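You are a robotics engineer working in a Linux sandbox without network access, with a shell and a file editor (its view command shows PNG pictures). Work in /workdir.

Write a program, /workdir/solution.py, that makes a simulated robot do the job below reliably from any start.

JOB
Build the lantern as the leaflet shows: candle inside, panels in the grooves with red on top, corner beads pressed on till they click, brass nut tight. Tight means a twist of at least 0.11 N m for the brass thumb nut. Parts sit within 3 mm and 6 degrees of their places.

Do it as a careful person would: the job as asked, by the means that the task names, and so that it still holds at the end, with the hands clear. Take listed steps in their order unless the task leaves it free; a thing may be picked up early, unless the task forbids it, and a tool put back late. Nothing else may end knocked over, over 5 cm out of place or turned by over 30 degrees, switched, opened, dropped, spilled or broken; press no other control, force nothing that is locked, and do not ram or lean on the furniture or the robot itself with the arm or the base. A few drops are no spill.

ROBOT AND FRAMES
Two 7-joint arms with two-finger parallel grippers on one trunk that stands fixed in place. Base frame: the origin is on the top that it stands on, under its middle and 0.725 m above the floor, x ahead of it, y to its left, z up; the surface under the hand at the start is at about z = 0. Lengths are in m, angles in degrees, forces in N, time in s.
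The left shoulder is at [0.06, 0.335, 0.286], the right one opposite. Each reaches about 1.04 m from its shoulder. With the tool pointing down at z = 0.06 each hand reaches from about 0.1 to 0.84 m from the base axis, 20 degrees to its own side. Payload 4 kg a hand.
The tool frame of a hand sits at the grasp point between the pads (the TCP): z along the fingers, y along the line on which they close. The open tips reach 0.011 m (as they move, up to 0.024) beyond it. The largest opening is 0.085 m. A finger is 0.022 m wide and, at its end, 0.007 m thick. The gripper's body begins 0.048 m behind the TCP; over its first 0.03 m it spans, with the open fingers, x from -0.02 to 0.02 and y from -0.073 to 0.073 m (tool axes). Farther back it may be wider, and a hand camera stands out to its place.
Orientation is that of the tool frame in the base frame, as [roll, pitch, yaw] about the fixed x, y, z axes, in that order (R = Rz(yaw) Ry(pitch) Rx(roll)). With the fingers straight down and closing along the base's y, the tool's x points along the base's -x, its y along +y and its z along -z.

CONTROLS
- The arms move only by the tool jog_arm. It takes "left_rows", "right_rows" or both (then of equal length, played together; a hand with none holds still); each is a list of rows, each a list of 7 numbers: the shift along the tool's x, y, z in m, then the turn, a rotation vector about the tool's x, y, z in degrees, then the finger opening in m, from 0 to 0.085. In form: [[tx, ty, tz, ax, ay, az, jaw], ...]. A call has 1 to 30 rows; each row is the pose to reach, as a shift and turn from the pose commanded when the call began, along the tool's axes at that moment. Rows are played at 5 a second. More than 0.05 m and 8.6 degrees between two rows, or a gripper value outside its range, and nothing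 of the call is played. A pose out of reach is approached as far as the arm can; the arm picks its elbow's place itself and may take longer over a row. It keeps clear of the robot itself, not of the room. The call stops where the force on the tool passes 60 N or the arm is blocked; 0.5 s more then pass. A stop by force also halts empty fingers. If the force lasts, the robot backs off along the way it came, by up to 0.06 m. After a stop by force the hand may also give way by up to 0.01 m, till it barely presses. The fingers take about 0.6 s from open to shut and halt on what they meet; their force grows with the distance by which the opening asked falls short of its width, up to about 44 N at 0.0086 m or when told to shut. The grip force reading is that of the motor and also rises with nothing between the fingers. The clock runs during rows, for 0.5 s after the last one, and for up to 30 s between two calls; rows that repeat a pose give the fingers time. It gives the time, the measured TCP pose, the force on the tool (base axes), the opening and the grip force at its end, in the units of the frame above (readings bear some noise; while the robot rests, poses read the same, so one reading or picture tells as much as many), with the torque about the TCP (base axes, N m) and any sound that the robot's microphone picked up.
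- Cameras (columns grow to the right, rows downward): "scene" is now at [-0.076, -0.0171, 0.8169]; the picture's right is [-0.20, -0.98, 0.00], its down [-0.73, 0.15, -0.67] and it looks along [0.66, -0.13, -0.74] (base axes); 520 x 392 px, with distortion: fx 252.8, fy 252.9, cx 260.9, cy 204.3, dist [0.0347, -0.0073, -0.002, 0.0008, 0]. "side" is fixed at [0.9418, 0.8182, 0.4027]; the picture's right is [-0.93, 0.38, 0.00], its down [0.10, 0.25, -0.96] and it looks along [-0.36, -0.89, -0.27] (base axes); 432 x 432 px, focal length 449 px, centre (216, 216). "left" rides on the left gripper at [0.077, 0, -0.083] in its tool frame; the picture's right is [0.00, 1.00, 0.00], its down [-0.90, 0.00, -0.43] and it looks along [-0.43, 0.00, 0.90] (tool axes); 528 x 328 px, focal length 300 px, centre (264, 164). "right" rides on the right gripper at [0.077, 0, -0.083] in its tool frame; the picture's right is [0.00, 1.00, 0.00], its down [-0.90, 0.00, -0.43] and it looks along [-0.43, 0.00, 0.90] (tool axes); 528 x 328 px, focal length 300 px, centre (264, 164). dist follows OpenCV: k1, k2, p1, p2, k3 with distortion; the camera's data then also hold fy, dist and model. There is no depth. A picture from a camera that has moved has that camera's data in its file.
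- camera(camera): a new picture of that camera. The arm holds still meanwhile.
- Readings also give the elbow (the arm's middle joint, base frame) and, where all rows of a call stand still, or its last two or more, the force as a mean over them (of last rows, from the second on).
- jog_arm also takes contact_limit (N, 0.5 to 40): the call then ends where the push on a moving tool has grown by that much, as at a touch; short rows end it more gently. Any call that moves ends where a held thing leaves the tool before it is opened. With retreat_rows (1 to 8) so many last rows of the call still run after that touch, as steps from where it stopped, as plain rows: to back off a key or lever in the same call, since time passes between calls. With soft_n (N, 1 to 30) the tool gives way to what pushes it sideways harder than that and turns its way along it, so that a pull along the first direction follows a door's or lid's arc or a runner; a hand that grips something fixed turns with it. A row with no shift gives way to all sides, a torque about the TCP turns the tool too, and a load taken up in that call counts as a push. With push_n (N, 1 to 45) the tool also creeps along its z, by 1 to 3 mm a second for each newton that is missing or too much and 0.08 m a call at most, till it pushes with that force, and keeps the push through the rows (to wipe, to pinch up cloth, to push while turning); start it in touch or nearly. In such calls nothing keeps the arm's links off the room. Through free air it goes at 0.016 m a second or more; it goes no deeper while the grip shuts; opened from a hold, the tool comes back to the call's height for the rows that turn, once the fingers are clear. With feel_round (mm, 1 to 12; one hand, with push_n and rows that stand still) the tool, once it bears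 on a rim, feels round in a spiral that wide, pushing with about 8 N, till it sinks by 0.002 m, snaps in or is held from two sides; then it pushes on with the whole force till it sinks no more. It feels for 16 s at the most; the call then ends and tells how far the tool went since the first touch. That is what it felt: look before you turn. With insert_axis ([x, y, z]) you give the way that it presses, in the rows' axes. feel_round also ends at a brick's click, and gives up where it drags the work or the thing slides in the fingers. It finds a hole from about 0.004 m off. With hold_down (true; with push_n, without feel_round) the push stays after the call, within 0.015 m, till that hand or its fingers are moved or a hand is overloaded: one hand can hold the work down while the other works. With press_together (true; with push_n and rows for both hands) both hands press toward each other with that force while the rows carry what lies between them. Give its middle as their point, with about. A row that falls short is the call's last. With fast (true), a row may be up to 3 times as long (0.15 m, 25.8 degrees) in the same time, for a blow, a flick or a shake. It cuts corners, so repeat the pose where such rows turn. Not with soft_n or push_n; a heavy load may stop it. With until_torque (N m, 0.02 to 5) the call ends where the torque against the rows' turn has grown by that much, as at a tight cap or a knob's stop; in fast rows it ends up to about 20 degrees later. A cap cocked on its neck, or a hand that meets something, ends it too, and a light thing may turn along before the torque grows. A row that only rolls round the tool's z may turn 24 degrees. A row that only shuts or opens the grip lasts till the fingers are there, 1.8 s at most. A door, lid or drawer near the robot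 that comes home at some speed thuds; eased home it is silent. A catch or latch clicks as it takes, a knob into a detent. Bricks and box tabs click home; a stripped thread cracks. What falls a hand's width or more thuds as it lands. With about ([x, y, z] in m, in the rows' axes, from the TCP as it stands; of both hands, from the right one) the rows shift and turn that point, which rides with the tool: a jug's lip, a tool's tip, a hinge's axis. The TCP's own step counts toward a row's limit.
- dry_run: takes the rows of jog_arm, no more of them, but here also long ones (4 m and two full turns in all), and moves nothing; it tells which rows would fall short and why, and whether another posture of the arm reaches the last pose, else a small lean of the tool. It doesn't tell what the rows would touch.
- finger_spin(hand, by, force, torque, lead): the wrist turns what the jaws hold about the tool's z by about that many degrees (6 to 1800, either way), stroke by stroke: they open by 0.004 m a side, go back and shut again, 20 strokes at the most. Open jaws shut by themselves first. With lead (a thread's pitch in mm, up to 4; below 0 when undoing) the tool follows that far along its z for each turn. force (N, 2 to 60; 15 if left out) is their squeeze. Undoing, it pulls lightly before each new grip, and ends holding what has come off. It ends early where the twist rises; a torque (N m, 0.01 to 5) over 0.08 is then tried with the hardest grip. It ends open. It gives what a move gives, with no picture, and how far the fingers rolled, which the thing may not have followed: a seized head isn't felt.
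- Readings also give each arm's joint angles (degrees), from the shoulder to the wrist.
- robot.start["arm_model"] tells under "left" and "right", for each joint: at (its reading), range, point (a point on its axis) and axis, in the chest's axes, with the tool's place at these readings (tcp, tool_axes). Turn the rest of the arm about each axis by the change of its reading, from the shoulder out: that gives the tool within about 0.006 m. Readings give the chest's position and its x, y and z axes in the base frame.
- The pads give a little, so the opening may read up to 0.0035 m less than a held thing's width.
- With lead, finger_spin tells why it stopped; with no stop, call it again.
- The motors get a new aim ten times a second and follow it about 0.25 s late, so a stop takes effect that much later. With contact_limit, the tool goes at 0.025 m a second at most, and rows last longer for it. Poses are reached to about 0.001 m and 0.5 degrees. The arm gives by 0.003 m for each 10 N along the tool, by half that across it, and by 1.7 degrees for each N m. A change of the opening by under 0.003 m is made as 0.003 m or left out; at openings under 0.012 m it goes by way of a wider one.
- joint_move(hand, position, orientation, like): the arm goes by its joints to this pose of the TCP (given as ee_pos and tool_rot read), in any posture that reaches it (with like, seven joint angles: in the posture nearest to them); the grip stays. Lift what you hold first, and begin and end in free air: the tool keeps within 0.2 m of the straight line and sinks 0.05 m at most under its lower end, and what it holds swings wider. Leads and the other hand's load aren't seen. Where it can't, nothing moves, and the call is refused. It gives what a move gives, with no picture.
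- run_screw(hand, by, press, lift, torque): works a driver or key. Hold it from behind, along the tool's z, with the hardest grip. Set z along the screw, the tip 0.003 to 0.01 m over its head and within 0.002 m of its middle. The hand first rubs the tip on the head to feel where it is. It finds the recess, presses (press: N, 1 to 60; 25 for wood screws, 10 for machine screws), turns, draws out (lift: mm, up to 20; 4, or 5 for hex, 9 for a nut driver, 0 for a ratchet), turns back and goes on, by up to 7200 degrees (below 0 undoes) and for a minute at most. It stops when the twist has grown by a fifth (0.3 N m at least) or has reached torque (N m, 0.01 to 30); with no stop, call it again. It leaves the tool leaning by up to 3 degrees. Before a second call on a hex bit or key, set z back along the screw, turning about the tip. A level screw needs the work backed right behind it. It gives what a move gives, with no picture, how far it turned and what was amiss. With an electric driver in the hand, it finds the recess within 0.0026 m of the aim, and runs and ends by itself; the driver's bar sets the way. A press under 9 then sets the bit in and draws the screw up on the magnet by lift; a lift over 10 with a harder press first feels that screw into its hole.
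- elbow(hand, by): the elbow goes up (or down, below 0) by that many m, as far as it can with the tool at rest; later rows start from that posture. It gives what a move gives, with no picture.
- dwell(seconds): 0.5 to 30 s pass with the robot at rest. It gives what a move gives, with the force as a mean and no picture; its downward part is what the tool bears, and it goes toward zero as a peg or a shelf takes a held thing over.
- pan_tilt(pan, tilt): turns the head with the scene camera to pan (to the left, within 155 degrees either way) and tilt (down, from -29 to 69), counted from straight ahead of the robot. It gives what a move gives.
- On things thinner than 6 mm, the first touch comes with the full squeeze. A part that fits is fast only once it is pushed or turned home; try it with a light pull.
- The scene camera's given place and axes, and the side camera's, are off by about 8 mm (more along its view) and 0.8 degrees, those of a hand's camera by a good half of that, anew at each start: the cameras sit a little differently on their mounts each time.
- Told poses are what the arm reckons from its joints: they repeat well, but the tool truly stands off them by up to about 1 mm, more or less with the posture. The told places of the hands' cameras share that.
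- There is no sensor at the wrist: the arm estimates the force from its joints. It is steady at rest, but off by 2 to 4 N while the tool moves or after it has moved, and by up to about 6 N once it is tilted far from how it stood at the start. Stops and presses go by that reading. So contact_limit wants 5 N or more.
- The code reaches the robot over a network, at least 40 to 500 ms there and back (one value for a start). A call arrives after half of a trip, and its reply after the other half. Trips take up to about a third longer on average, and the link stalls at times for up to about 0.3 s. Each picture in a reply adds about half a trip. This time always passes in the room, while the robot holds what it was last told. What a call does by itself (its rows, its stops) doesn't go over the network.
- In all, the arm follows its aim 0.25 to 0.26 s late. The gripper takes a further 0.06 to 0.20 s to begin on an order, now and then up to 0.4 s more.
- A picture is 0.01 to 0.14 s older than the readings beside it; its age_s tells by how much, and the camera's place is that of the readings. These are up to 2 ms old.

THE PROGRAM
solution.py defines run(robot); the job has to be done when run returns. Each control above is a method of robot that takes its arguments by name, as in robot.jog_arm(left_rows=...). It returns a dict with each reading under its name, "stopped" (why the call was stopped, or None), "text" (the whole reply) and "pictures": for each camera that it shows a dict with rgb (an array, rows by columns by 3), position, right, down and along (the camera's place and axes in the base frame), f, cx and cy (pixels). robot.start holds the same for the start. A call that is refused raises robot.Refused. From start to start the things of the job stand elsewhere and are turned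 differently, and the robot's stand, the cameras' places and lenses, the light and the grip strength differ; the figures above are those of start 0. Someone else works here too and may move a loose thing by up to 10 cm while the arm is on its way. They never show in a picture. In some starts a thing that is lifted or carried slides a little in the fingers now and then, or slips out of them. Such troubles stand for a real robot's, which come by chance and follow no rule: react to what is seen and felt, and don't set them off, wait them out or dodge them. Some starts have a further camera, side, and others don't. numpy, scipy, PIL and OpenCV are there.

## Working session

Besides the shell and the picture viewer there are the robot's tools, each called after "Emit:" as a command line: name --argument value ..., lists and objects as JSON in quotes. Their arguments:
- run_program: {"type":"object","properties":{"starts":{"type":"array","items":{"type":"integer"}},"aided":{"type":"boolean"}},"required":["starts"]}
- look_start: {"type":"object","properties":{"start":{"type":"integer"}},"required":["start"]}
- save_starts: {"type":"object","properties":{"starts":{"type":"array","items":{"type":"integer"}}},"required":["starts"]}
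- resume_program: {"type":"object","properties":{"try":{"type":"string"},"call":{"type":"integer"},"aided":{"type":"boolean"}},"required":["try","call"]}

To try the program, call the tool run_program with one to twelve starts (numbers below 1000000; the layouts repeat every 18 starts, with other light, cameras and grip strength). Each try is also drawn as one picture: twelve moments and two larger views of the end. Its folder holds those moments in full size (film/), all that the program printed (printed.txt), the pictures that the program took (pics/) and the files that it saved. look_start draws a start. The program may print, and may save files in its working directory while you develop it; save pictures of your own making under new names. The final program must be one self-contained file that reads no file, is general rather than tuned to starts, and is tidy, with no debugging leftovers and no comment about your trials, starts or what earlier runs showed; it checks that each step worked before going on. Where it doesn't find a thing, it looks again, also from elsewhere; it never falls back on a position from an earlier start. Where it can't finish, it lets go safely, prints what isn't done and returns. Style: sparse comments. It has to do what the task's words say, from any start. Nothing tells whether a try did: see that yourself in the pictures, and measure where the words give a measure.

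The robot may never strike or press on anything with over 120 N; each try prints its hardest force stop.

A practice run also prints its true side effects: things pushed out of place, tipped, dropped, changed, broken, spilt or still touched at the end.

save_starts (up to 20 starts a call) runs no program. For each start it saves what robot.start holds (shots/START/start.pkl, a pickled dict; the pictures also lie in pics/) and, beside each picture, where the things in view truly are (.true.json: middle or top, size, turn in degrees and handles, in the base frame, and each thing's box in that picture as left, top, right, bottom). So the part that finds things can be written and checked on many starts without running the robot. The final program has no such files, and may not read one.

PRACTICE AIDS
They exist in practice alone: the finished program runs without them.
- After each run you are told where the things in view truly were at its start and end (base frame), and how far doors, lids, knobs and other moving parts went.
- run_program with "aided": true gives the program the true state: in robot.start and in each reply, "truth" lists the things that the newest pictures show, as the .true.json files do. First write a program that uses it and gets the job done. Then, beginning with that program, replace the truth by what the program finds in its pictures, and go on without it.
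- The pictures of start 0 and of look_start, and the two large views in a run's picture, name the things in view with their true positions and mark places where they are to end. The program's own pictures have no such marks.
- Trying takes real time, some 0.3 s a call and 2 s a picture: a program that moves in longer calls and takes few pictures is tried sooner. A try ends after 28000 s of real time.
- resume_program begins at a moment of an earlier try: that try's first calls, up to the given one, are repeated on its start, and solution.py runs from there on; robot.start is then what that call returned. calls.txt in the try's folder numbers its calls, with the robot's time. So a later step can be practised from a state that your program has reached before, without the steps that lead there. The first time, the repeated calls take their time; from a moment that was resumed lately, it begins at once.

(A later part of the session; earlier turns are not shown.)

```bash
cd /workdir; cat src/10_geom.py src/20_shape.py src/25_models.py
```

```text
"""Builds the festive lantern in the leaflet's order, guided by the two hand cameras."""
import collections
import functools
import itertools

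import cv2
import numpy as np
from scipy.spatial import ConvexHull, cKDTree
from scipy.spatial.transform import Rotation

MM = 0.001
X, Y, Z = np.eye(3)


# ---------------------------------------------------------------- poses

def unit(v):
    return v / np.maximum(np.linalg.norm(v, axis=-1, keepdims=True), 1e-12)


def pose(p=(0, 0, 0), R=np.eye(3)):
    T = np.eye(4)
    T[:3, :3], T[:3, 3] = R, p
    return T


def shift(x=0.0, y=0.0, z=0.0):
    return pose((x, y, z))


def turn(axis, degrees):
    return pose(R=cv2.Rodrigues(np.radians(degrees) * np.asarray(axis, float))[0])


def nudge(x):
    return pose(x[:3], cv2.Rodrigues(np.array(x[3:6], float))[0])


def inv(T):
    return pose(-T[:3, :3].T @ T[:3, 3], T[:3, :3].T)


def apply(T, points):
    return np.asarray(points) @ T[:3, :3].T + T[:3, 3]


def rotvec(T):
    return Rotation.from_matrix(T[:3, :3]).as_rotvec(degrees=True)


def wrap(angle, period=360.0):
    return (angle + period / 2) % period - period / 2


def yaw_of(T):
    return np.degrees(np.arctan2(T[1, 0] - T[0, 1], T[0, 0] + T[1, 1]))


def tilt_of(T):
    return np.degrees(np.arctan2(np.hypot(T[0, 2], T[1, 2]), T[2, 2]))


def flat(p, yaw=0.0):
    return pose(p) @ turn(Z, yaw)


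def along(p, axis):
    """The pose at p whose z runs along the axis and whose y is level."""
    return flat(p, np.degrees(np.arctan2(axis[1], axis[0]))) @ turn(Y, np.degrees(np.arctan2(np.hypot(*axis[:2]), axis[2])))


def gap(a, b):
    return np.linalg.norm(a[:3, 3] - b[:3, 3])


def angle_between(a, b):
    return np.linalg.norm(rotvec(inv(a) @ b))


FLIP = turn(Y, 180)


def down(p, yaw=0.0, lean=0.0):
    """Tool pointing down; at yaw 0 the fingers close along y and the camera is on the robot's side."""
    return flat(p, yaw) @ FLIP @ turn(Y, lean)


# ---------------------------------------------------------------- shapes

def box(x, y, z):
    spans = [s if np.ndim(s) else (-s / 2, s / 2) for s in (x, y, z)]
    return np.array([(a, b, c) for a in spans[0] for b in spans[1] for c in spans[2]]) * MM


def lathe(profile, sides=24):
    a = np.arange(sides) * 2 * np.pi / sides
    return np.vstack([np.c_[r * np.cos(a), r * np.sin(a), np.full(sides, z)] for r, z in profile]) * MM


def square(side, z, x=0.0, y=0.0):
    return np.array([(x + a * side / 2, y + b * side / 2, z) for a, b in ((1, 1), (-1, 1), (-1, -1), (1, -1))]) * MM


class Shape:
    """Convex solids plus outlines drawn on faces (anticlockwise); `blind` solids only hide things."""

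    def __init__(self, solids, loops=(), blind=(), crease=50, tone=None):
        self.tone, self.solids = tone, [*solids, *blind]
        self.points = np.vstack(self.solids)
        self.centre = (self.points.min(0) + self.points.max(0)) / 2
        self.size = np.linalg.norm(self.points - self.centre, axis=1).max() + MM
        self.planes = [np.unique(ConvexHull(s).equations.round(7), axis=0) for s in self.solids]
        edges = []
        for solid in solids:
            hull = ConvexHull(solid)
            for i, others in enumerate(hull.neighbors):
                for k, j in enumerate(others):
                    n1, n2 = hull.equations[[i, j], :3]
                    if j > i and n1 @ n2 < 0.9999:
                        a, b = solid[np.delete(hull.simplices[i], k)]
                        edges.append([*a, *b, *n1, *n2, n1 @ n2 < np.cos(np.radians(crease))])
        for loop in loops:
            n = unit(np.cross(loop[1] - loop[0], loop[2] - loop[1]))
            edges += [[*a, *b, *n, *n, True] for a, b in zip(loop, np.roll(loop, -1, 0))]
        edges = np.array(edges, float).reshape(-1, 13)
        self.a, self.b, self.n1, self.n2 = (edges[:, k:k + 3] for k in (0, 3, 6, 9))
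        self.sharp = edges[:, 12] > 0

    def cloud(self):
        """Points that fill the shape, some 6 mm apart."""
        parts = [self.points]
        for solid, planes in zip(self.solids, self.planes):
            axes = (np.linspace(a, b, int((b - a) / (7 * MM)) + 2) for a, b in zip(solid.min(0), solid.max(0)))
            grid = np.stack(np.meshgrid(*axes), -1).reshape(-1, 3)
            parts.append(grid[(grid @ planes[:, :3].T + planes[:, 3]).max(1) < 1e-6])
        points = np.vstack(parts)
        return points[np.unique((points / (3 * MM)).round(), axis=0, return_index=True)[1]]

    def distance(self, points):
        """A lower bound on the distance to the nearest of the points."""
        return min((planes[:, :3] @ points.T + planes[:, 3:]).max(0).min(initial=1.0) for planes in self.planes)

    def hides(self, eye, points, slack=0.25 * MM):
        hidden = np.zeros(len(points), bool)
        if not (np.linalg.norm(np.cross(self.centre - eye, unit(points - eye)), axis=1) < self.size).any():
            return hidden
        for planes in self.planes:
            start = planes[:, :3] @ eye + planes[:, 3] + slack
            rate = (points - eye) @ planes[:, :3].T
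            t = -start / np.where(np.abs(rate) < 1e-12, 1e-12, rate)
            enter = np.where(rate < 0, t, 0).max(1)
            leave = np.where(rate >= 0, t, 1).min(1)
            hidden |= np.maximum(enter, 0) < np.minimum(leave, 1)
        return hidden


CORNERS = [(52, 52), (52, -52), (-52, -52), (-52, 52)]
MAT_TOP, BASE_TOP, MAT_HALF = 9 * MM, 25 * MM, np.array([146, 406]) * MM

# Mean and spread of log green, red/green and blue/green, relative to the mat's colour.
COLOURS = {"mat": ((-0.12, 0.01, 0.01), (0.2, 0.03, 0.04)), "table": ((-0.1, 0.15, -0.21), (0.16, 0.03, 0.05)),
           "pale": ((-0.35, 0.08, -0.07), (0.25, 0.06, 0.08)), "wood": ((-0.85, 0.3, -0.2), (0.33, 0.08, 0.11)),
           "red": ((-1.3, 1.1, 0.1), (0.5, 0.3, 0.17)), "blue": ((-1.4, -0.1, 0.7), (0.45, 0.3, 0.2)),
           "slate": ((-0.85, -0.11, 0.19), (0.25, 0.05, 0.06)), "brass": ((-0.6, 0.25, -0.8), (0.45, 0.1, 0.27)),
           "wax": ((0.17, -0.03, 0.08), (0.15, 0.035, 0.04))}


class Kind:
    """A part of the kit, with its origin in the middle of the face it stands on; sizes are given in mm.

    grip: its width between the fingers, the height at which they hold it, how far their tips go past that and how
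    far it can slide in them; fit: how far it goes into its place, its play there and what may be left of the way
    once it is in; middle: the height of its bulk; sides: how many ways round it fits, 0 if it is round;
    tilts: the ways it may lie; split: the height at which its second colour begins."""

    def __init__(self, name, shape, colours=(), grip=(0, 0, 0, 0), fit=(0, 0, 0), middle=0, sides=0, tilts=(0,),
                 split=np.inf):
        self.name, self.shape, self.colours, self.sides, self.tilts = name, shape, colours, sides, tilts
        self.width, self.hold, self.depth, self.slack = np.array(grip) * MM
        self.stroke, self.play, self.rest = np.array(fit) * MM
        self.middle, self.split = middle * MM, split * MM
        self.radius = np.hypot(*shape.points[:, :2].T).max()


def post_shape():
    ribs = [np.vstack([box((2 * a, 9 * a), (2 * b, 9 * b), (0, 106)),
                       box((3.5 * a, 9 * a), (3.5 * b, 9 * b), (106, 110))]) for a in (1, -1) for b in (1, -1)]
    return Shape([*ribs, lathe([(3, 110), (3, 129), (1.7, 132)], 12), box(7.7, 7.7, (-12, 0))],
                 blind=[box(17, 17, (0, 106)), box(10, 10, (0, 110))])


BASE = Kind("base", Shape(
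    [box(136, 136, (-16, 0))],
    [*(square(8.3, 0, *c) for c in CORNERS), lathe([(19.4, 8.4)], 32), lathe([(23.7, 8.4)], 32)],
    [lathe([(23.5, 0), (23.5, 8.2)])]), ["wood"], sides=4)
CANDLE = Kind("candle", Shape(
    [lathe([(18.75, 0), (18.75, 41.5)], 32), lathe([(3, 41.5), (4.5, 48.5), (0.8, 61)], 12)]),
    ["wax"], (37.5, 26, 11, 24), (8.4, 0.7, 4.8), middle=21, tilts=(0, 18, 90))
POST = Kind("post", post_shape(), ["wood", "brass"], (18, 86, 16, 28), (12, 0.35, 6), middle=55, sides=4,
            split=111)
STRIPE = np.array([(46, -1.5, 43.2), (46, -1.5, 45.6), (-46, -1.5, 45.6), (-46, -1.5, 43.2)]) * MM
PANEL = Kind("panel", Shape([box(93, 3, (0, 108))], [STRIPE, STRIPE * (-1, -1, 1)]), ["blue", "red"], (3, 68, 16, 30),
             (110, 0.8, 35), middle=54, sides=2, split=44)
FIELDS = [(Shape([box(93, 3, (0, 44))]), ["blue"]), (Shape([box(93, 3, (44, 108))]), ["red"])]
FRAME = Kind("top frame", Shape(
    [box(136, 136, (0, 10)), box(22, 22, (10, 30)), lathe([(3, 30), (3, 59.5), (2, 61)], 12)],
    [*(square(8.5, 10, *c) for c in CORNERS), *(square(26, 10, a * 22 / 52, b * 22 / 52) for a, b in CORNERS)]),
    ["wood"], (22, 21, 8, 15), (22, 0.9, 4), middle=10, sides=4)
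BEAD = Kind("bead", Shape(
    [lathe([(8, 0), (9.9, 4), (9.9, 15), (4.8, 20)])], [lathe([(3.8, 0)], 12)[::-1]], crease=180, tone=(1, -1, -0.6)),
    ["red"], (20, 10, 7, 12), (12, 0.9, 6), middle=10, tilts=(0, 25, 90, 134, 180))
ROOF = Kind("roof", Shape(
    [np.vstack([square(84.6, 0), square(84.6, 3.5), square(30, 23)]), box(30, 30, (23, 40))], [square(7.6, 40)]),
    ["slate"], (30, 32, 6.5, 13), (15, 0.9, 4), middle=15, sides=4)
NUT = Kind("nut", Shape(
    [lathe([(13.1, 0), (13.1, 15.5)]), lathe([(12, 15.5), (12, 18), (2, 29)])], [lathe([(3.8, 0)], 12)[::-1]],
    crease=180), ["brass"], (26.4, 9, 6, 13), (11, 0.9, 9.6), middle=11, tilts=(0, 23, 90, 131))
RACKS = {POST: Kind("rack", Shape([box(40, 66, (0, 14))])), PANEL: Kind("rack", Shape([box(60, 60, (0, 21))]))}
LEANS = {FRAME: (12, 24), ROOF: (15, 30)}
EAVES = Shape([], blind=[box(136, y, (-110, 0)) for y in ((-68, -66), (66, 68))]
              + [box(x, 136, (-110, 0)) for x in ((-68, -66), (66, 68))])

UPPER_ARM, FOREARM, WRIST = 0.4208, 0.3143, 0.3095
MOUNT = pose((0.077, 0, -0.083)) @ turn(Z, 90) @ turn(X, -25.47)


def tip(opening):
    """How far the fingertips reach beyond the TCP."""
    return np.sqrt(0.0571 ** 2 - (opening / 2 - 0.0054) ** 2) - 0.0330


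def finger_solids(opening):
    y, z = opening / MM / 2, tip(opening) / MM
    side = [box(22.5, (y, y + 7), (z - 38, z)),
            np.vstack([box(16, (y, y + 13), (z - 8, z - 6)), box(18, (y, y + 15), (z - 42, z - 40))]),
            box(28, (y, y + 26), (z - 54, z - 39)),
            np.vstack([box(38, (y, y + 14), (z - 62, z - 46)), box(38, (4, 22), (-70, -50))]),
            np.vstack([box(16, (y + 14, y + 28), (z - 52, z - 42)), box(16, (45, 66 + y / 5), (-75, -60))])]
    return side + [s * (1, -1, 1) for s in side]


@functools.lru_cache(None)
def fingers(opening_mm):
    return Shape([], blind=finger_solids(opening_mm * MM))


@functools.lru_cache(None)
def gripper(opening_mm):
    """The whole hand, with its camera and the wrist."""
    return Shape([], blind=[*finger_solids(opening_mm * MM), box(42, 80, (-100, -38)),
                            lathe([(39, -98), (48, -150), (48, -350)], 12),
                            box((-55, 0), 60, (-124, -80)), box((0, 102), 30, (-125, -74)),
                            box((0, 85), 96, (-187, -140))])
```

```bash
cd /workdir; cat src/30_view.py src/35_find.py
```

```text
# ---------------------------------------------------------------- pictures and model fitting

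def sample(image, uv):
    """The image's values at a table of pixel positions."""
    if not uv.size:
        return np.zeros((*uv.shape[:-1], *image.shape[2:]))
    return cv2.remap(image, uv.astype(np.float32), None, cv2.INTER_LINEAR, borderMode=cv2.BORDER_REPLICATE)


def hidden(eye, points, things):
    """Which points these (shape, pose) pairs hide from the eye."""
    mask = np.zeros(len(points), bool)
    for shape, T in things:
        back = inv(T)
        mask |= shape.hides(apply(back, eye), apply(back, points), -0.5 * MM)
    return mask


class View:
    def __init__(self, picture, hand):
        self.rgb = np.ascontiguousarray(picture["rgb"])
        self.img = cv2.GaussianBlur(self.rgb.astype(np.float32), (0, 0), 0.6)
        self.f, self.centre = picture["f"], np.array([picture["cx"], picture["cy"]]) - 0.5
        self.size = np.array(self.rgb.shape[1::-1])
        self.hand, self.opening, self.reading = hand, hand.opening, hand.at[:3, 3] + hand.bias
        told = pose(picture["position"], np.c_[picture["right"], picture["down"], picture["along"]])
        u, _, vt = np.linalg.svd(told[:3, :3])
        told[:3, :3] = u @ vt
        self.told = told @ inv(MOUNT)

    @property
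    def tool(self):
        return pose(self.hand.offset - self.hand.bias) @ self.told @ pose(self.hand.lever)

    @property
    def cam(self):
        return self.tool @ self.hand.mount

    def pixels(self, local):
        return local[..., :2] / np.maximum(local[..., 2:], 1e-4) * self.f + self.centre

    def project(self, points):
        return self.pixels(apply(inv(self.cam), points))

    def scale(self, point):
        return self.f / np.linalg.norm(point - self.cam[:3, 3])

    def inside(self, uv, margin=0):
        return np.all((uv >= margin) & (uv <= self.size - 1 - margin), -1)

    def colours(self, uv):
        return sample(self.img, uv)

    def cover(self, things):
        """The pixels that these (shape, pose) pairs cover."""
        mask = np.zeros(self.rgb.shape[:2], np.uint8)
        for shape, T in things:
            for solid in shape.solids:
                uv = np.clip(self.project(apply(T, solid)), -2000, 2000)
                cv2.fillConvexPoly(mask, cv2.convexHull(np.round(uv * 8).astype(np.int32)), 1, shift=3)
        return mask

    def shows(self, points, others=()):
        """Which points are in the picture and behind neither the fingers nor other things."""
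        things = [(fingers(round(self.opening / MM)), self.tool), *others]
        return self.inside(self.project(points), 3) & ~hidden(self.cam[:3, 3], points, things)


def outline(view, shape, T, spacing=4.0):
    """Points on the edges that a shape shows (in its own frame), their outward normals in the picture,
    and whether each is on the silhouette."""
    local = inv(view.cam) @ T
    eye = inv(local)[:3, 3]
    sight = unit(eye - shape.a)
    f1, f2 = (sight * shape.n1).sum(1), (sight * shape.n2).sum(1)
    rim = (f1 > 0) != (f2 > 0)
    use = np.flatnonzero(rim | (shape.sharp & (np.minimum(f1, f2) > 0.12)))
    ua, ub = (view.pixels(apply(local, e[use])) for e in (shape.a, shape.b))
    length = np.minimum(np.linalg.norm(ub - ua, axis=1), 600)
    count = np.where(length > 1.0, np.maximum(length // spacing - 1, 1), 0).astype(int)
    row = np.repeat(np.arange(len(use)), count)
    part = (np.arange(len(row)) - np.repeat(np.cumsum(count) - count, count) + 1) / (count[row] + 1)
    edge = use[row]
    points = shape.a[edge] + part[:, None] * (shape.b[edge] - shape.a[edge])
    normals = unit((ub - ua)[row]) @ np.array([[0, 1], [-1, 0]])
    out = view.pixels(apply(local, points + MM * unit(shape.n1 + shape.n2)[edge])) - view.pixels(apply(local, points))
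    normals *= np.where((out * normals).sum(1) < 0, -1, 1)[:, None]
    seen = ~shape.hides(eye, points)
    return points[seen], normals[seen], rim[edge][seen]


def edge_profiles(view, shape, uv, normals, rim, steps):
    """Edge strength along each normal. A shape's tone is the colour direction in which it stands out."""
    along = normals @ np.array([[0, 1], [-1, 0]])
    span = np.r_[steps[0] - 1, steps[0] - 0.5, steps, steps[-1] + 0.5, steps[-1] + 1]
    line = uv[:, None] + span[None, :, None] * normals[:, None]
    colour = sum(view.colours(line + k * along[:, None]) for k in (-1.0, 0, 1.0)) / 3
    change = colour[:, :-4] - colour[:, 4:]
    strength = np.linalg.norm(change, axis=2)
    if shape.tone is not None:
        strength[rim] = np.maximum(change[rim] @ unit(np.array(shape.tone, float)), 0)
    return strength


def find_edges(view, shape, uv, normals, rim, reach):
    steps = np.arange(-reach - 0.5, reach + 0.6, 0.5)
    g = edge_profiles(view, shape, uv, normals, rim, steps)
    left, mid, right = g[:, :-2], g[:, 1:-1], g[:, 2:]
    score = np.where((mid >= left) & (mid > right), np.sqrt(mid), 0) * np.exp(-0.7 * (steps[1:-1] / reach) ** 2)
    best, rows = score.argmax(1), np.arange(len(g))
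    a, b, c = left[rows, best], mid[rows, best], right[rows, best]
    offset = steps[1:-1][best] + 0.25 * np.clip((a - c) / np.minimum(a - 2 * b + c, -1e-6), -1, 1)
    return offset, np.where(score[rows, best] > 0, np.clip((b - 5) / 15, 0, 1), 0)


class Fit:
    """Fits parameters so that modelled edges meet those in the pictures.

    `scene(x)` lists (view, shape, pose, things that may hide it); `spread` is the prior of x."""

    def __init__(self, scene, spread, reaches=(8, 5, 3, 2, 2), x=None):
        spread = np.array(spread, float)
        self.x = np.zeros(len(spread)) if x is None else np.array(x, float)
        for reach in reaches:
            marks = [self.measure(*term, reach) for term in scene(self.x)]
            trust = np.concatenate([m[3] for m in marks])

            def misses(x):
                return np.concatenate([((view.project(apply(T, m[0])) - m[2]) * m[1]).sum(1)
                                       for (view, _, T, _), m in zip(scene(x), marks)])

            miss = misses(self.x)
            J = np.array([misses(self.x + 1e-3 * d) - miss for d in np.diag(spread)]).T * 1e3
            step, left = np.zeros(len(spread)), miss
            for scale in (reach, reach / 2, reach / 3, reach / 4):
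                weight = 0.5 * trust / (1 + (left / scale) ** 2) ** 2
                H = J.T @ (J * weight[:, None]) + np.eye(len(spread))
                step = -np.linalg.solve(H, J.T @ (weight * miss) + self.x / spread)
                left = miss + J @ step
            self.x = self.x + step * spread
        hit = trust * np.exp(-0.5 * (left / 0.9) ** 2)
        self.hits = np.split(hit, np.cumsum([len(m[3]) for m in marks])[:-1])
        self.count, self.quality = len(hit), hit.sum() / max(len(hit), 8)

    @staticmethod
    def measure(view, shape, T, others, reach):
        points, normals, rim = outline(view, shape, T)
        seen = view.shows(apply(T, points), others)
        points, normals, rim = points[seen], normals[seen], rim[seen]
        uv = view.project(apply(T, points))
        offset, trust = find_edges(view, shape, uv, normals, rim, reach)
        return points, normals, uv + offset[:, None] * normals, trust




# ---------------------------------------------------------------- finding things

DIRECTIONS = np.arange(12) * np.pi / 6


class Thing:
    def __init__(self, kind, T, score=1.0):
        self.kind, self.T, self.score = kind, T, score
        self.fast, self.blocked, self.presses, self.lost_at = False, False, 0, None

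    @property
    def middle(self):
        return apply(self.T, Z * self.kind.middle)

    def way_out(self, tool):
        return -tool[:3, 2] if self.kind is PANEL and self.fallen else Z

    @property
    def fallen(self):
        return bool(self.kind.sides and tilt_of(self.T) > 20)


def bodies(things):
    return [(thing.kind.shape, thing.T) for thing in things]


def mat_colour(views):
    pixels = np.vstack([view.img[::3, ::3].reshape(-1, 3) for view in views])
    low, high = np.percentile(pixels[:, 2], (80, 93))
    return np.median(pixels[(pixels[:, 2] >= low) & (pixels[:, 2] <= high)], 0)


@functools.lru_cache(12)
def colour_classes(view):
    r, g, b = np.moveaxis(np.log((view.img + 6) / (view.hand.mat + 6)), 2, 0).astype(np.float32)
    odds = {name: (1 + sum(((c - m) / s) ** 2 for c, m, s in zip((g, r - g, b - g), mean, spread)) / 12) ** -7.5
            / np.float32(np.prod(spread) ** 0.7) for name, (mean, spread) in COLOURS.items()}
    total = sum(odds.values()) + 0.02
    return {name: (p / total).astype(np.float32) for name, p in odds.items()}


def likeness(view, colours):
    return sum(colour_classes(view)[name] for name in colours)


@functools.lru_cache(12)
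def clear_pixels(view):
    mask = 1 - cv2.dilate(view.cover([(fingers(round(view.opening / MM)), view.tool)]), np.ones((3, 3), np.uint8))
    mask[[0, -1]] = mask[:, [0, -1]] = 0
    return mask.astype(np.float32)


@functools.lru_cache(8)
def edge_maps(view, kind, slack):
    """For each direction, where an edge is near: first any edge, then one with the kind's colour behind it."""
    gx, gy = (cv2.Sobel(view.img, cv2.CV_32F, dx, 1 - dx, scale=0.25) for dx in (1, 0))
    xx, xy, yy = (gx * gx).sum(2), (gx * gy).sum(2), (gy * gy).sum(2)
    like, disc = likeness(view, kind.colours), cv2.getStructuringElement(cv2.MORPH_ELLIPSE, (2 * slack + 1,) * 2)
    plain, own = [], []
    for c, s in zip(np.cos(DIRECTIONS).tolist(), np.sin(DIRECTIONS).tolist()):
        across = np.maximum(c * c * xx + 2 * c * s * xy + s * s * yy, 0)
        edge = np.clip((np.sqrt(across) - np.sqrt(np.maximum(xx + yy - across, 0)) - 3) / 15, 0, 1) * clear_pixels(view)
        plain.append(edge)
        own.append(edge * (0.2 + 0.8 * cv2.warpAffine(like, np.array([[1, 0, 2 * c], [0, 1, 2 * s]]), view.size)))
    maps = [cv2.blur(cv2.dilate(m, disc), disc.shape) * clear_pixels(view) for m in plain + own]
    return np.stack(maps).reshape(-1)


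def sweep(views, kind, T, shifts, slack, others):
    """How well the kind's outline at T, shifted over the table, meets edges in the pictures."""
    total, count = np.zeros(len(shifts)), np.zeros(len(shifts))
    for view in views:
        points, normals, rim = outline(view, kind.shape, T, max(4, slack * view.scale(T[:3, 3]) * 2))
        points = apply(T, points)
        seen = ~hidden(view.cam[:3, 3], points, others)
        uv = view.project(points[seen] + shifts[:, None])
        u, v = np.moveaxis(np.clip(uv + 0.5, 0, view.size - 1).astype(int), 2, 0)
        layer = np.round(np.arctan2(normals[:, 1], normals[:, 0]) / DIRECTIONS[1]).astype(int) % 12 + 12 * rim
        maps = edge_maps(view, kind, max(1, round(slack * view.scale(T[:3, 3] * (1, 1, 0)) * 0.7)))
        total += maps[(layer[seen] * view.size[1] + v) * view.size[0] + u].sum(1)
        count += clear_pixels(view)[v, u].sum(1)
    return total / (count + 8)


def refine(views, kind, T, others=(), reaches=(4, 3, 2, 2), spread=(0.004, 0.08)):
    """Fits a thing's pose; its score tells how well edges and colour agree."""
    centre = pose(apply(T, Z * kind.middle))
    moved = lambda x: centre @ nudge(x) @ inv(centre) @ T
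    fit = Fit(lambda x: [(view, kind.shape, moved(x), others) for view in views], np.repeat(spread, 3), reaches)
    T, like, area = moved(fit.x), 0.0, 30.0
    bulks = [apply(P, shape.cloud.mean(0)) for shape, P in others]
    for view in views:
        eye = view.cam[:3, 3]
        nearer = [other for other, bulk in zip(others, bulks)
                  if bulk[2] > T[2, 3] and np.linalg.norm(bulk - eye) < np.linalg.norm(centre[:3, 3] - eye)]
        free = (1 - view.cover(nearer)) * clear_pixels(view)
        for shape, colours in FIELDS if kind is PANEL else [(kind.shape, kind.colours)]:
            mask = view.cover([(shape, T)]) * free
            like, area = like + (mask * likeness(view, colours)).sum(), area + mask.sum()
    thing = Thing(kind, T, fit.quality * fit.count / (fit.count + 6) * min(1.0, like / area / (0.7 if kind is PANEL else 0.5)))
    thing.fit = fit
    return thing


def stances(kind, levels, leans):
    """The poses in which a thing may rest, with its middle over the origin."""
    turns = [turn(Z, way) @ turn(Y, lean) @ turn(Z, spin - way)
             for lean, way, spin in itertools.product(leans, range(0, 360, 45), range(0, 90, 10))]
    for tilt in kind.tilts:
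        if kind.sides:
            yaws = np.arange(0, 360 / kind.sides, 6 if kind.radius > 0.03 else 15)
        else:
            yaws = np.arange(0, 360, 360 if tilt % 180 == 0 else 45 if tilt < 45 else 20)
        turns += [turn(Z, yaw) @ turn(Y, tilt) for yaw in yaws]
    for T in (R @ shift(z=-kind.middle) for R in turns):
        lowest = apply(T, kind.shape.points)[:, 2].min()
        yield from (shift(z=level - lowest) @ T for level in levels)


def match(views, kind, spot, radius, levels, others=(), leans=()):
    """The best fit of a thing of this kind within the radius of a spot."""
    slack = max(1.5 * MM, 0.06 * kind.radius)
    steps = np.arange(-(radius // slack), radius // slack + 1) * slack
    shifts = np.array([(x, y, 0) for x in steps for y in steps if np.hypot(x, y) <= radius])
    views = [view for view in views if view.inside(view.project([*spot[:2], levels[0]]), -radius * view.scale(spot))]
    found = []
    for T in stances(kind, levels, leans):
        T = shift(*spot[:2]) @ T
        scores = sweep(views, kind, T, shifts, slack, others)
        found.append((scores.max(), pose(shifts[scores.argmax()]) @ T))
    found.sort(key=lambda item: -item[0])
    best = [T for _, T in found[:4 + 2 * len(leans)]] + [next(T for _, T in found if tilt_of(T) < 1)]
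    reaches = (8, 5, 3, 2, 2) if slack > 2 * MM else (4, 3, 2, 2)
    return max((refine(views, kind, T, others, reaches) for T in best),
               key=lambda thing: thing.score + 0.04 * (tilt_of(thing.T) < 8))


def spots(views, kind, area, known, count):
    """Places where the kind's colour gathers and is not due to known things."""
    cell = 3 * MM
    grid = np.stack(np.meshgrid(*(np.arange(*span, cell) for span in area)), -1)
    layers = []
    for z in {POST: (0.05, 0.09, 0.12), PANEL: (0.08, 0.11)}.get(kind, [MAT_TOP + kind.middle]):
        like = seen = 0
        for view in views:
            uv = view.project(np.dstack([grid, np.full(grid.shape[:2], z)]))
            free = clear_pixels(view) * (1 - cv2.dilate(view.cover(bodies(known)), np.ones((5, 5), np.uint8)))
            like, seen = like + sample(likeness(view, kind.colours) * free, uv), seen + sample(free, uv)
        layers.append(like / (seen + 0.3))
    layer, size = np.min(layers, 0), min(kind.radius, 0.03 if kind is PANEL else 1) / cell
    score = cv2.GaussianBlur(layer, (0, 0), size / 2.5) - 0.7 * cv2.GaussianBlur(layer, (0, 0), size * 1.2)
    found = []
    while len(found) < count and score.max() > 0.04:
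        spot = grid.reshape(-1, 2)[score.argmax()]
        score[np.linalg.norm(grid - spot, axis=2) < 1.3 * size * cell + 0.004] = 0
        found.append(np.r_[spot, MAT_TOP])
    return found


def find(views, kind, area, known, levels, count=1, least=0.5):
    """Up to `count` things of this kind, the surest first."""
    found = []
    while len(found) < count:
        tried = []
        for spot in spots(views, kind, area, known + found, 7):
            radius = 0.032 if kind in (POST, PANEL) else max(0.012, 0.4 * kind.radius)
            thing = match(views, kind, spot, radius, levels, bodies(known + found))
            if all(np.linalg.norm(thing.middle - other.middle) > 0.015 for other in known + found):
                tried.append(thing)
                if thing.score > least + 0.1:
                    break
        if not tried or max(thing.score for thing in tried) < least:
            break
        found.append(max(tried, key=lambda thing: thing.score))
    return found


def evidence(view, kind, area, known):
    """For each of the kind's colours, how much each pixel speaks for a thing that is not yet known."""
    alike = [thing for thing in known if set(thing.kind.colours) & set(kind.colours)]
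    table = view.cover([(Shape([box(*(np.array(area) / MM), 1)]), np.eye(4))])
    free = table * (1 - cv2.dilate(view.cover(bodies(alike)), np.ones((7, 7), np.uint8)))
    bare = 1 - view.cover(bodies(known))
    return np.dstack([(likeness(view, [colour]) * free - 0.35 * bare) * clear_pixels(view) for colour in kind.colours])


def find_fallen(views, kind, area, known, random=np.random.default_rng(0)):
    """A thing in any pose: poses are bred to cover as much as they can of its unexplained colours."""
    points = random.permutation(kind.shape.cloud)[:70]
    paint, points = (points[:, 2] > kind.split).astype(int), points - Z * kind.middle
    faces = np.prod(np.ptp(kind.shape.points, axis=0)) / np.ptp(kind.shape.points, axis=0)
    maps = [evidence(view, kind, area, known) for view in views]

    def merit(places, turns):
        R = turns.as_matrix()
        cloud = places[:, None] + points @ R.transpose(0, 2, 1)
        total = np.minimum(cloud[..., 2].min(1), 0) * 5
        for view, weights in zip(views, maps):
            u, v = np.moveaxis(np.clip(view.project(cloud) + 0.5, 0, view.size - 1).astype(int), 2, 0)
            sight = places - view.cam[:3, 3]
            size = np.abs(np.einsum("ni,nij->nj", sight, R)) @ faces / np.linalg.norm(sight, axis=1) ** 3
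            total += weights[v, u, paint].mean(1) * size
        return total

    def breed():
        places = np.c_[random.uniform(*np.transpose(area), (6000, 2)), 0.01 + 0.16 * random.random(6000) ** 2]
        turns = Rotation.from_quat(random.normal(size=(6000, 4)))
        for spread in np.geomspace(1, 0.03, 24):
            parents = np.argsort(-merit(places, turns))[:60].repeat(20)
            change = random.normal(size=(1200, 6)) * spread * (np.arange(1200) % 20 > 0)[:, None]
            places, turns = places[parents] + 0.015 * change[:, :3], turns[parents] * Rotation.from_rotvec(0.4 * change[:, 3:])
        return pose(places[0], turns[0].as_matrix())

    found = []
    for T in (breed() for _ in range(3)):
        guesses = [T] if kind is PANEL else []
        if kind is POST:
            guesses = [along(T[:3, 3], way * T[:3, 2]) @ turn(Z, roll) for way in (1, -1) for roll in (0, 30, 60)]
        found += [refine(views, kind, P @ shift(z=-kind.middle), bodies(known), (8, 5, 3, 2, 2)) for P in guesses]
        if kind is not POST:
            level = max(apply(T @ shift(z=-kind.middle), kind.shape.points)[:, 2].min(), 0)
            found.append(match(views, kind, T[:3, 3], 0.012, [level], bodies(known), LEANS.get(kind, ())))
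    return max(found, key=lambda thing: thing.score)
```

```bash
cd /workdir; cat src/40_hand.py src/50_plan.py
```

```text
# ---------------------------------------------------------------- hands

class Trouble(Exception):
    """A step went wrong and may be tried again."""


class Stuck(Exception):
    """The job cannot go on."""


class Hand:
    def __init__(self, robot, side):
        self.robot, self.side = robot, side
        self.sign = 1 if side == "left" else -1
        self.shoulder = np.array([0.06, 0.335 * self.sign, 0.286])
        self.mount, self.offset, self.lever, self.mat = MOUNT.copy(), np.zeros(3), np.zeros(3), None
        self.bias, self.knack, self.clicks = np.zeros(3), np.zeros(3), 0
        self.read(robot.start)
        self.aim, self.jaw = self.at.copy(), 0.085
        self.load = self.held = self.refuge = None
        self.shunned, self.fell_short = [], False

    def read(self, reply):
        self.reply = reply
        get = lambda name: reply[f"{self.side}_{name}"]
        turned = Rotation.from_euler("xyz", get("tool_rot"), degrees=True).as_matrix()
        self.at, self.elbow = pose(get("ee_pos") - self.bias, turned), np.array(get("elbow"))
        self.force, self.twist, self.opening = np.array(get("contact_force")), get("wrist_torque")[2], get("opening")
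        self.joints = get("joint angles")
        self.clicks += any(word in line for line in reply["text"].splitlines() if line.startswith("heard")
                           for word in ("snap", "click"))

    def order(self, control, **arguments):
        try:
            self.read(getattr(self.robot, control)(**arguments))
        except self.robot.Refused as refusal:
            raise Trouble(f"a move was refused ({refusal})")
        return self.reply["stopped"]

    def look(self):
        return View(self.robot.camera(camera=self.side)["pictures"][self.side], self)

    def align(self, views):
        """Relates the camera's told poses to the tool's readings, by a shift in either frame."""
        terms = np.vstack([np.c_[np.eye(3), view.told[:3, :3]] for view in views] + [np.diag([0.4] * 3 + [0.1] * 3)])
        misses = np.concatenate([view.reading - view.told[:3, 3] for view in views] + [np.zeros(6)])
        self.offset, self.lever = np.split(np.linalg.lstsq(terms, misses, rcond=None)[0], 2)

    def bearing(self, T):
        x, y, _ = T[:3, 3] - self.shoulder
        return np.degrees(np.arctan2(y, x))

    def posture(self, T):
        """With the elbow up: how much further the arm could reach, and the forearm's direction."""
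        wrist = apply(T, -WRIST * Z)
        stretch, line = np.linalg.norm(wrist - self.shoulder), unit(wrist - self.shoulder)
        droop = np.arccos(np.clip((FOREARM ** 2 + stretch ** 2 - UPPER_ARM ** 2) / (2 * FOREARM * stretch), -1, 1))
        forearm = line * np.cos(droop) + unit(line * line[2] - Z) * np.sin(droop)
        return min(0.714 - stretch, 0.55 * (wrist[2] - FOREARM * forearm[2] - 0.41)), forearm

    def strain(self, T, most_roll=150):
        """How awkward a pose is for the arm; infinite beyond its limits."""
        spare, forearm = self.posture(T)
        wrist, other_shoulder = apply(T, -WRIST * Z), self.shoulder * (1, -1, 1)
        if spare < 0 or np.linalg.norm(wrist - self.shoulder) < 0.27 or np.hypot(*(wrist - other_shoulder)[:2]) < 0.17:
            return np.inf
        x, y, z = forearm @ T[:3, :3]
        bend, roll = np.degrees([np.arccos(z), np.arctan2(y, x)])
        upright = wrap(yaw_of(T @ FLIP) - self.bearing(T) + 180)
        if not 25 < bend < 108 or max(abs(roll), abs(upright)) > most_roll or abs(roll - upright) > 110:
            return np.inf
        failures = sum(gap(P, T) < 0.012 and np.abs(P - T).max() < 0.4 for P in self.shunned)
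        return (max(0.044 - spare, 0) / 0.04) ** 2 + (roll / 140) ** 4 + 1.5 * failures

    def within_reach(self, T, pivot, spare=0.0):
        """The pose, leant outwards about the pivot as far as the arm needs."""
        axis = unit(np.cross(pivot - self.shoulder, Z))
        leant = (pose(pivot) @ turn(axis, angle) @ pose(-pivot) @ T for angle in range(46))
        return next((P for P in leant if self.posture(P)[0] > spare), T)

    def swivel(self):
        """How far the elbow has swung off its highest place."""
        line = unit(apply(self.at, -WRIST * Z) - self.shoulder)
        arm, up = self.elbow - self.shoulder, unit(Z - line * line[2])
        return np.degrees(np.arctan2(abs(arm @ np.cross(up, line)), arm @ up))

    def heading(self, T):
        """The tool's yaw, counted the way round that the wrist allows."""
        middle = self.bearing(T) + self.sign * 176
        return middle + wrap(yaw_of(T @ FLIP) - middle)

    def path(self, start, end, step=0.045):
        yaws = self.heading(start), self.heading(end)
        if abs(yaws[1] - yaws[0]) > 345:
            yaws = yaws[0], yaws[0] + wrap(yaws[1] - yaws[0])
        leans = [rotvec(turn(Z, -yaw) @ T @ FLIP) for yaw, T in zip(yaws, (start, end))]
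        swing = abs(yaws[1] - yaws[0]) + np.linalg.norm(leans[1] - leans[0])
        count = int(np.ceil(max(gap(start, end) / step, swing / 8.2, 1) - 1e-6))
        mix = lambda a, b, s: a + (b - a) * s
        return [flat(mix(start[:3, 3], end[:3, 3], s), mix(*yaws, s)) @ nudge([0, 0, 0, *np.radians(mix(*leans, s))])
                @ FLIP for s in np.arange(1, count + 1) / count]

    def track(self, *corners, step):
        legs = [(a, b) for a, b in zip(corners, corners[1:]) if not np.allclose(a, b)]
        return [corners[0], *(T for leg in legs for T in self.path(*leg, step))]

    def play(self, poses, jaw, **options):
        rows = [[*map(float, (inv(self.aim) @ T)[:3, 3]), *map(float, rotvec(inv(self.aim) @ T)), float(jaw)]
                for T in poses]
        stopped, self.jaw = self.order("jog_arm", **{self.side + "_rows": rows}, **options), jaw
        self.aim = self.at.copy() if stopped or "short by" in self.reply["text"] else poses[-1]
        if self.load and (self.opening < self.load.kind.width - 2.5 * MM or "left the tool" in (stopped or "")):
            self.load.lost_at, name, self.load = self.at[:3, 3], self.load.kind.name, None
            raise Trouble(f"the {name} left the fingers")
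        return stopped

    def move(self, *targets, jaw=None, step=0.045, rest=0, **options):
        """Goes through the targets in straight lines; returns why it stopped early, if it did."""
        poses = [self.aim]
        for target in targets or [self.aim]:
            poses += self.path(poses[-1], target, step)
        poses = poses[1:] + [poses[-1]] * rest
        for first in range(0, len(poses), 30):
            stopped = self.play(poses[first:first + 30], self.jaw if jaw is None else jaw, **options)
            if stopped:
                return stopped
        return None

    def go(self, *targets, **options):
        """A move that should meet nothing."""
        stopped = self.move(*targets, **options)
        if gap(self.at, self.aim) > 4 * MM:
            self.aim = self.at.copy()
            if np.linalg.norm(self.force) < 8:
                stopped = self.move(targets[-1], **options)
        if stopped or gap(self.at, targets[-1]) > 6 * MM:
            self.fell_short = "short by" in self.reply["text"]
            raise Trouble(f"the {self.side} arm did not get there ({stopped or 'it fell short'})")

    def swing(self, *targets, jaw=None):
        """A long move, in legs between which the elbow is put up again."""
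        poses = self.track(self.aim, *targets, step=0.045)[1:] or [targets[-1]]
        while poses:
            if self.swivel() > 20:
                self.order("elbow", hand=self.side, by=0.3)
            count = next((k for k, T in enumerate(poses) if angle_between(self.aim, T) > 75), len(poses))
            self.go(*poses[:count], jaw=jaw, step=0.046)
            poses = poses[count:]

    def unwind(self):
        """Brings an empty arm that fell short, or is bent over backwards, into the plain posture."""
        if not self.load and (self.fell_short or self.joints[5] < 0 or abs(self.joints[0]) > 100 and self.joints[1] < 0):
            self.move(shift(z=max(0.38 - self.aim[2, 3], 0)) @ self.aim)
            self.fell_short = False
            self.order("joint_move", hand=self.side, position=[0.5, 0.4 * self.sign, 0.38], orientation=[180, 0, 0],
                       like=[-8, 25, 0, 65, 0, 90, 8])
            self.aim = self.at.copy()

    def settle(self, target, point, within=0.65 * MM):
        """Works off what friction leaves between the target and a point that rides with the tool."""
        for _ in range(3):
            miss = apply(target, point) - apply(self.at, point)
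            if np.hypot(*miss[:2]) < within and abs(miss[2]) < 1.2 * MM:
                break
            self.go(pose(miss * np.clip(1 - 0.5 * MM / np.linalg.norm(miss), 0.5, 1)) @ self.aim)
        self.aim = target.copy()


# ---------------------------------------------------------------- planning

class Room:
    """The mat and what stands on it, as obstacles for a hand."""

    def __init__(self, mat, things):
        self.mat = mat
        self.points = np.vstack([apply(thing.T, thing.kind.shape.cloud) for thing in things]
                                + [apply(thing.T, EAVES.cloud) for thing in things if thing.kind is FRAME])

    def floor(self, points, margin=2 * MM):
        return MAT_TOP * np.all(np.abs(apply(inv(self.mat), points)[..., :2]) < MAT_HALF + margin, -1)

    def clearance(self, shape, T):
        corners = apply(T, shape.points)
        near = np.all((self.points > corners.min(0) - 0.02) & (self.points < corners.max(0) + 0.02), 1)
        return shape.distance(apply(inv(T), self.points[near]))

    def cost(self, hand, T, width, opening, rise, margin=2.2 * MM, most_roll=150):
        """The price of working at this pose and rising straight from it."""
        cost = max(hand.strain(P, most_roll) for P in (T, shift(z=rise) @ T))
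        if np.isinf(cost):
            return cost
        shut, wide = gripper(round(width / MM)), gripper(round(opening / MM))
        corners = np.vstack([apply(T, shut.points), apply(T, wide.points)])
        if (corners[:, 2] - self.floor(corners)).min() < 1.4 * MM:
            return np.inf
        clearance = self.clearance(wide, T)
        if clearance < margin:
            return np.inf
        # The leaflet stands between the mat and the robot, on the right.
        low = corners[(corners[:, 2] < 0.28) & (corners[:, 1] < self.mat[1, 3] + 0.06)]
        overhang, lean = max(self.mat[0, 3] - MAT_HALF[0] - low[:, 0].min(initial=1), 0), tilt_of(T @ FLIP)
        if overhang > 0.03 and lean > 30:
            return np.inf
        return cost + 2 * max(1 - clearance / 0.012, 0) ** 2 + (overhang / 0.05) ** 2 + (lean / 50) ** 4

    def free_spots(self, near, radius):
        """Places on the mat with room round them, the best first."""
        grid = [apply(self.mat, (x, y, 0)) * (1, 1, 0) + Z * MAT_TOP
                for x in np.arange(-0.09, 0.1, 0.03) for y in np.arange(-0.36, 0.37, 0.04)]
        room = np.array([np.hypot(*(self.points - p)[:, :2].T).min() for p in grid]) - radius
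        order = np.argsort([0.05 * np.linalg.norm(p - near) - min(r, 0.07) for p, r in zip(grid, room)])
        return [grid[k] for k in order if room[k] > 0.018]


Plan = collections.namedtuple("Plan", "cost hand grasp opening start goal final scoop", defaults=[False, ()])


@functools.lru_cache(None)
def grasps(kind, pitches):
    """Tool poses in the thing's frame, each with its price and opening, the plainest first."""
    options = []
    for pitch, back, spare in itertools.product(pitches, (0, 2.5, 5, 7.5), (14, 8)):
        if abs(pitch) < 25:
            depth = kind.depth - 0.011 * abs(np.sin(np.radians(pitch))) - back * MM
        else:
            depth = min(kind.depth, 0.38 * kind.width) - back * MM
        if depth < -1.6 * MM or kind is NUT and not pitch and back > 2.5:
            continue
        asides = [(0, 0)] + [(0, 25), (0, 50)] * (kind is POST and abs(pitch) > 25)
        for aside, lower in asides + [(-4, 0), (4, 0)] * (not kind.sides and (kind is not NUT or pitch != 0)):
            grasp = (shift(z=kind.hold - lower * MM) @ FLIP @ turn(Y, pitch)
                     @ shift(aside * MM, 0, depth - tip(kind.width)))
            cost = 0.8 * (abs(pitch) / 12) ** 0.8 + abs(aside) / 4 + lower / 25 + back / 3 + (14 - spare) / 5
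            options.append((cost, grasp, kind.width + spare * MM))
    return sorted(options, key=lambda option: option[0])


def spins(kind, T):
    """The poses that look the same as T and leave the fingers about level."""
    if not kind.sides:
        T = along(T[:3, 3], T[:3, 2])
        T = T @ turn(Z, -yaw_of(T) * (tilt_of(T) < 14))
    poses = np.array([T @ turn(Z, angle) for angle in range(0, 360, 360 // (kind.sides or 24))])
    return poses[np.abs(poses[:, 2, 1]) < {0: 0.25, 2: 0.85, 4: 0.72}[kind.sides]]


def plan(room, hands, kind, start, goal, pitches, stroke=0.0):
    """The best way to move a thing from start to goal in one grasp, or None."""
    best = None
    ends = (spins(kind, start), 0.03), (spins(kind, goal), max(stroke + 0.012, 0.03))
    for cost, grasp, opening in grasps(kind, pitches):
        if best and cost > best.cost:
            break
        steep = [(poses[(poses @ grasp)[:, 2, 2] < -0.55], rise) for poses, rise in ends]
        for hand in hands if all(len(poses) for poses, _ in steep) else ():
            total, chosen = cost, []
            for poses, rise in steep:
                prices = [room.cost(hand, T @ grasp, kind.width, opening, rise) for T in poses]
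                total += min(prices)
                chosen.append(poses[np.argmin(prices)])
                if total >= (best.cost if best else np.inf):
                    break
            else:
                best = Plan(total, hand, grasp, opening, *chosen)
    return best


STEEP = (0, -8, 8, -15, 15, -22, 22)
HALFWAY = (-45, 45, -36, 36, -54, 54)
SLANTED = STEEP + HALFWAY + tuple(sign * pitch for pitch in (70, 80, 90, 100, 110, 120, 135) for sign in (-1, 1))


def resting(kind, spot, yaw=0.0, tilt=0.0):
    """A pose just above the mat, with the middle over the spot."""
    T = turn(Z, yaw) @ turn(Y, tilt) @ shift(z=-kind.middle)
    return pose(spot) @ shift(z=MM - apply(T, kind.shape.points)[:, 2].min()) @ T


def panel_holds(T, opening):
    """Ways to take a fallen panel by its rim: price, grasp, the tool's pose as it shuts and its poses before that.

    To scoop, the lower fingertip goes under an edge; the fingers pinch it and raise the panel till it is in line."""
    edges = itertools.product(range(0, 360, 90), (0, -15, 15, -30, 30), (0, -22, 22))
    for angle, aside, skew in [*edges, *((angle, 0, 0) for angle in range(45, 360, 90))]:
        reach = {0: 0.054, 90: 0.0465}.get(angle % 180, 0.06)
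        rim = T @ shift(z=PANEL.middle) @ turn(Y, angle) @ shift(aside * MM, 0, reach) @ turn(Y, skew)
        rim, price = rim @ turn(Z, 180 * (rim[2, 1] < 0)), abs(aside) / 30 + abs(skew) / 15
        for facing in FLIP, FLIP @ turn(Z, 180):
            shut = facing @ shift(z=-tip(PANEL.width))
            for depth in 36, 22, 12:
                tool = rim @ shift(z=-depth * MM) @ shut
                yield price + (36 - depth) / 12, inv(T) @ tool, tool, ()
            for lift, sink in itertools.product((20, 32, 45, 55), (8, 5, 3.4, 2.4)) if reach < 0.06 else ():
                sine, inward = np.sin(np.radians(lift)), (sink + 2) / np.tan(np.radians(lift)) + 2.5
                pad = turn(X, -lift) @ shift(0, opening / 2, tip(opening)) @ facing
                scoop = [rim @ shift(0, -(1.5 + sink) * MM, out * MM) @ pad for out in (4 + abs(skew) / 5, -inward)]
                grasp = inv(T) @ rim @ shift(z=-(sink + 1) / sine * MM) @ shut
                yield price + 6 - sink / 2 + lift / 30, grasp, shift(z=2 * reach * sine + 0.012) @ scoop[1], scoop


def plan_to_rack(room, hands, T, slots, opening=0.02):
    """The best way to stand a fallen panel in the rack, with its red end as near the top as may be; or None."""
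    # A panel whose red end points at the robot is the easier to turn up.
    stances = [(price, slot @ shift(z=height) @ turn(Y, angle) @ turn(Z, spin) @ shift(z=-PANEL.middle))
               for angle, height, price in ((0, 0.054, 0), (-90, 0.0465, 15), (90, 0.0465, 30), (180, 0.054, 45))
               for slot in slots for spin in (0, 180)]
    now = min((price for price, goal in stances if gap(T, goal) < 0.025 and angle_between(T, goal) < 20), default=np.inf)
    cost = lambda hand, P, rise=0: room.cost(hand, P, PANEL.width, opening, rise, most_roll=168)
    jaws = Shape([box(22, opening / MM, (-14, 24))])
    holds = sorted((hold for hold in panel_holds(T, opening) if room.clearance(jaws, hold[2]) > 0), key=lambda hold: hold[0])
    best = Plan(np.inf, *[None] * 5)
    for (price, grasp, tool, scoop), hand in itertools.product(holds, hands):
        for P in (*scoop[::-1], tool, (scoop[0] if scoop else tool) @ shift(z=-0.03)):
            price += cost(hand, P) / 2 if price < best.cost and tool[2, 2] < -0.5 else np.inf
        for extra, goal in stances:
            if extra < now and price + extra < best.cost and (goal @ grasp)[2, 2] < -0.5:
                option = Plan(price + extra + cost(hand, goal @ grasp, 0.04), hand, grasp, opening, tool @ inv(grasp), goal, scoop=scoop)
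                best = min(best, option, key=lambda option: option.cost)
    return best if best.hand else None


def pushes(room, hands, T):
    """Straight pushes on the edges of a lying panel, each as long as it can be: hand, first pose and shift."""
    middle, bulk = apply(T, Z * PANEL.middle), Shape([box(93, 24, (0, 108))])
    least = min(room.clearance(bulk, T), 0) - 3 * MM
    free = lambda way: room.floor(apply(way, middle), -0.016) and room.clearance(bulk, way @ T) > least
    for angle, slant in itertools.product(range(0, 360, 90), (0, -12, 12, -24, 24)):
        out = unit((T @ turn(Y, angle))[:3, 2] * (1, 1, 0))
        way = apply(turn(Z, slant), -out)
        ways = list(itertools.takewhile(free, (pose(way * length) for length in np.arange(0.004, 0.27, 0.004))))
        spot = middle + way * ((0.0465 if angle % 180 else 0.054) + 0.011) / (way @ out)
        spot[2], options = room.floor(spot) + 2 * MM, []
        for hand, side in itertools.product(hands, (-90, 90)):
            first = hand.within_reach(down(spot + Z * tip(0), np.degrees(np.arctan2(out[1], out[0])) + side), spot, 0.02)
            costs = list(itertools.takewhile(np.isfinite, (room.cost(hand, P @ first, 0, 0, 0.03) for P in [np.eye(4), *ways])))
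            if len(costs) > 4:
                options.append((max(costs) - len(costs), (hand, first, ways[len(costs) - 2])))
        if options:
            yield min(options, key=lambda option: option[0])[1]


def plan_push(room, hands, T, slots, depth=2):
    """The price and first push of the best way to where a lying panel juts over the mat's edge and can be scooped."""
    options = []
    for push in pushes(room, hands, T):
        scoop = plan_to_rack(room, hands, push[2] @ T, slots)
        options.append((scoop.cost if scoop else np.inf, push))
    if depth > 1 and all(np.isinf(price) for price, _ in options):
        options = [(plan_push(room, hands, push[2] @ T, slots, depth - 1)[0], push) for _, push in options[::2]]
    return min(options, key=lambda option: option[0], default=(np.inf, None))


def snatch(room, hands, T):
    """The best grasp on a hemmed-in post at a heading off its own, so that the closing fingers turn it; or None."""
    best = Plan(np.inf, *[None] * 5)
    for skew, height, pitch in itertools.product(sorted(range(-36, 37, 4), key=abs), range(18, 92, 4), (-90, 90)):
        grasp = shift(z=height * MM) @ FLIP @ turn(Y, pitch) @ shift(z=6.5 * MM - tip(POST.width))
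        opening = POST.width / np.cos(np.radians(skew)) + 0.022 * np.tan(np.radians(abs(skew))) + 7 * MM
        price = abs(skew) / 8 + abs(height - 55) / 20
        for tool, hand in itertools.product(spins(POST, T) @ grasp @ turn(Z, skew), hands):
            if tool[2, 2] < -0.55 and price < best.cost:
                cost = price + room.cost(hand, tool, POST.width, opening, 0.08)
                best = min(best, Plan(cost, hand, grasp, opening, tool @ inv(grasp), None), key=lambda option: option.cost)
    return best if best.hand else None


def onward(room, move, kind, goal):
    """The move, ended at this goal; or None."""
    cost, T = min(((room.cost(move.hand, T @ move.grasp, kind.width, move.opening, 0.03), T) for T in spins(kind, goal)),
                  key=lambda option: option[0])
    return move._replace(cost=move.cost + cost, goal=T) if np.isfinite(cost) else None


def route(room, hands, thing, goal, slots, next_hands):
    """The next move for a thing: to the goal if it can, else to a better stance on the mat; or None."""
    kind = thing.kind
    pitches = (0,) if kind is NUT else STEEP + HALFWAY * (kind is POST and thing.fallen)
    direct = plan(room, hands, kind, thing.T, goal, pitches, kind.stroke)
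    if direct:
        return direct._replace(final=True)
    if kind is PANEL:
        return plan_to_rack(room, hands, thing.T, slots) if thing.fallen else None
    places = room.free_spots(thing.middle, kind.radius)[:10]
    for spot in places if kind is not POST else ():
        upright = plan(room, hands, kind, thing.T, resting(kind, spot), SLANTED)
        if upright:
            return upright
    skewed = snatch(room, hands, thing.T) if kind is POST else None
    escape = None
    for spot in places:
        options = []
        for lying in (resting(kind, spot, yaw, 90) for yaw in range(0, 360, 30)):
            if room.clearance(kind.shape, lying) > 0.01 and room.floor(apply(lying, kind.shape.points)).all():
                after = goal if kind is POST else resting(kind, spot)
                second = plan(room, next_hands, kind, shift(z=-MM) @ lying, after, HALFWAY)
                plain = skewed and onward(room, skewed, kind, lying)
                first = second and (plan(room, hands, kind, thing.T, lying, SLANTED) or plain)
                if first:
                    options.append(first._replace(cost=first.cost + second.cost))
                if np.linalg.norm(spot - thing.middle) > 0.05:
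                    escape = escape or plain
        if options:
            return min(options, key=lambda option: option.cost)
    return escape
```

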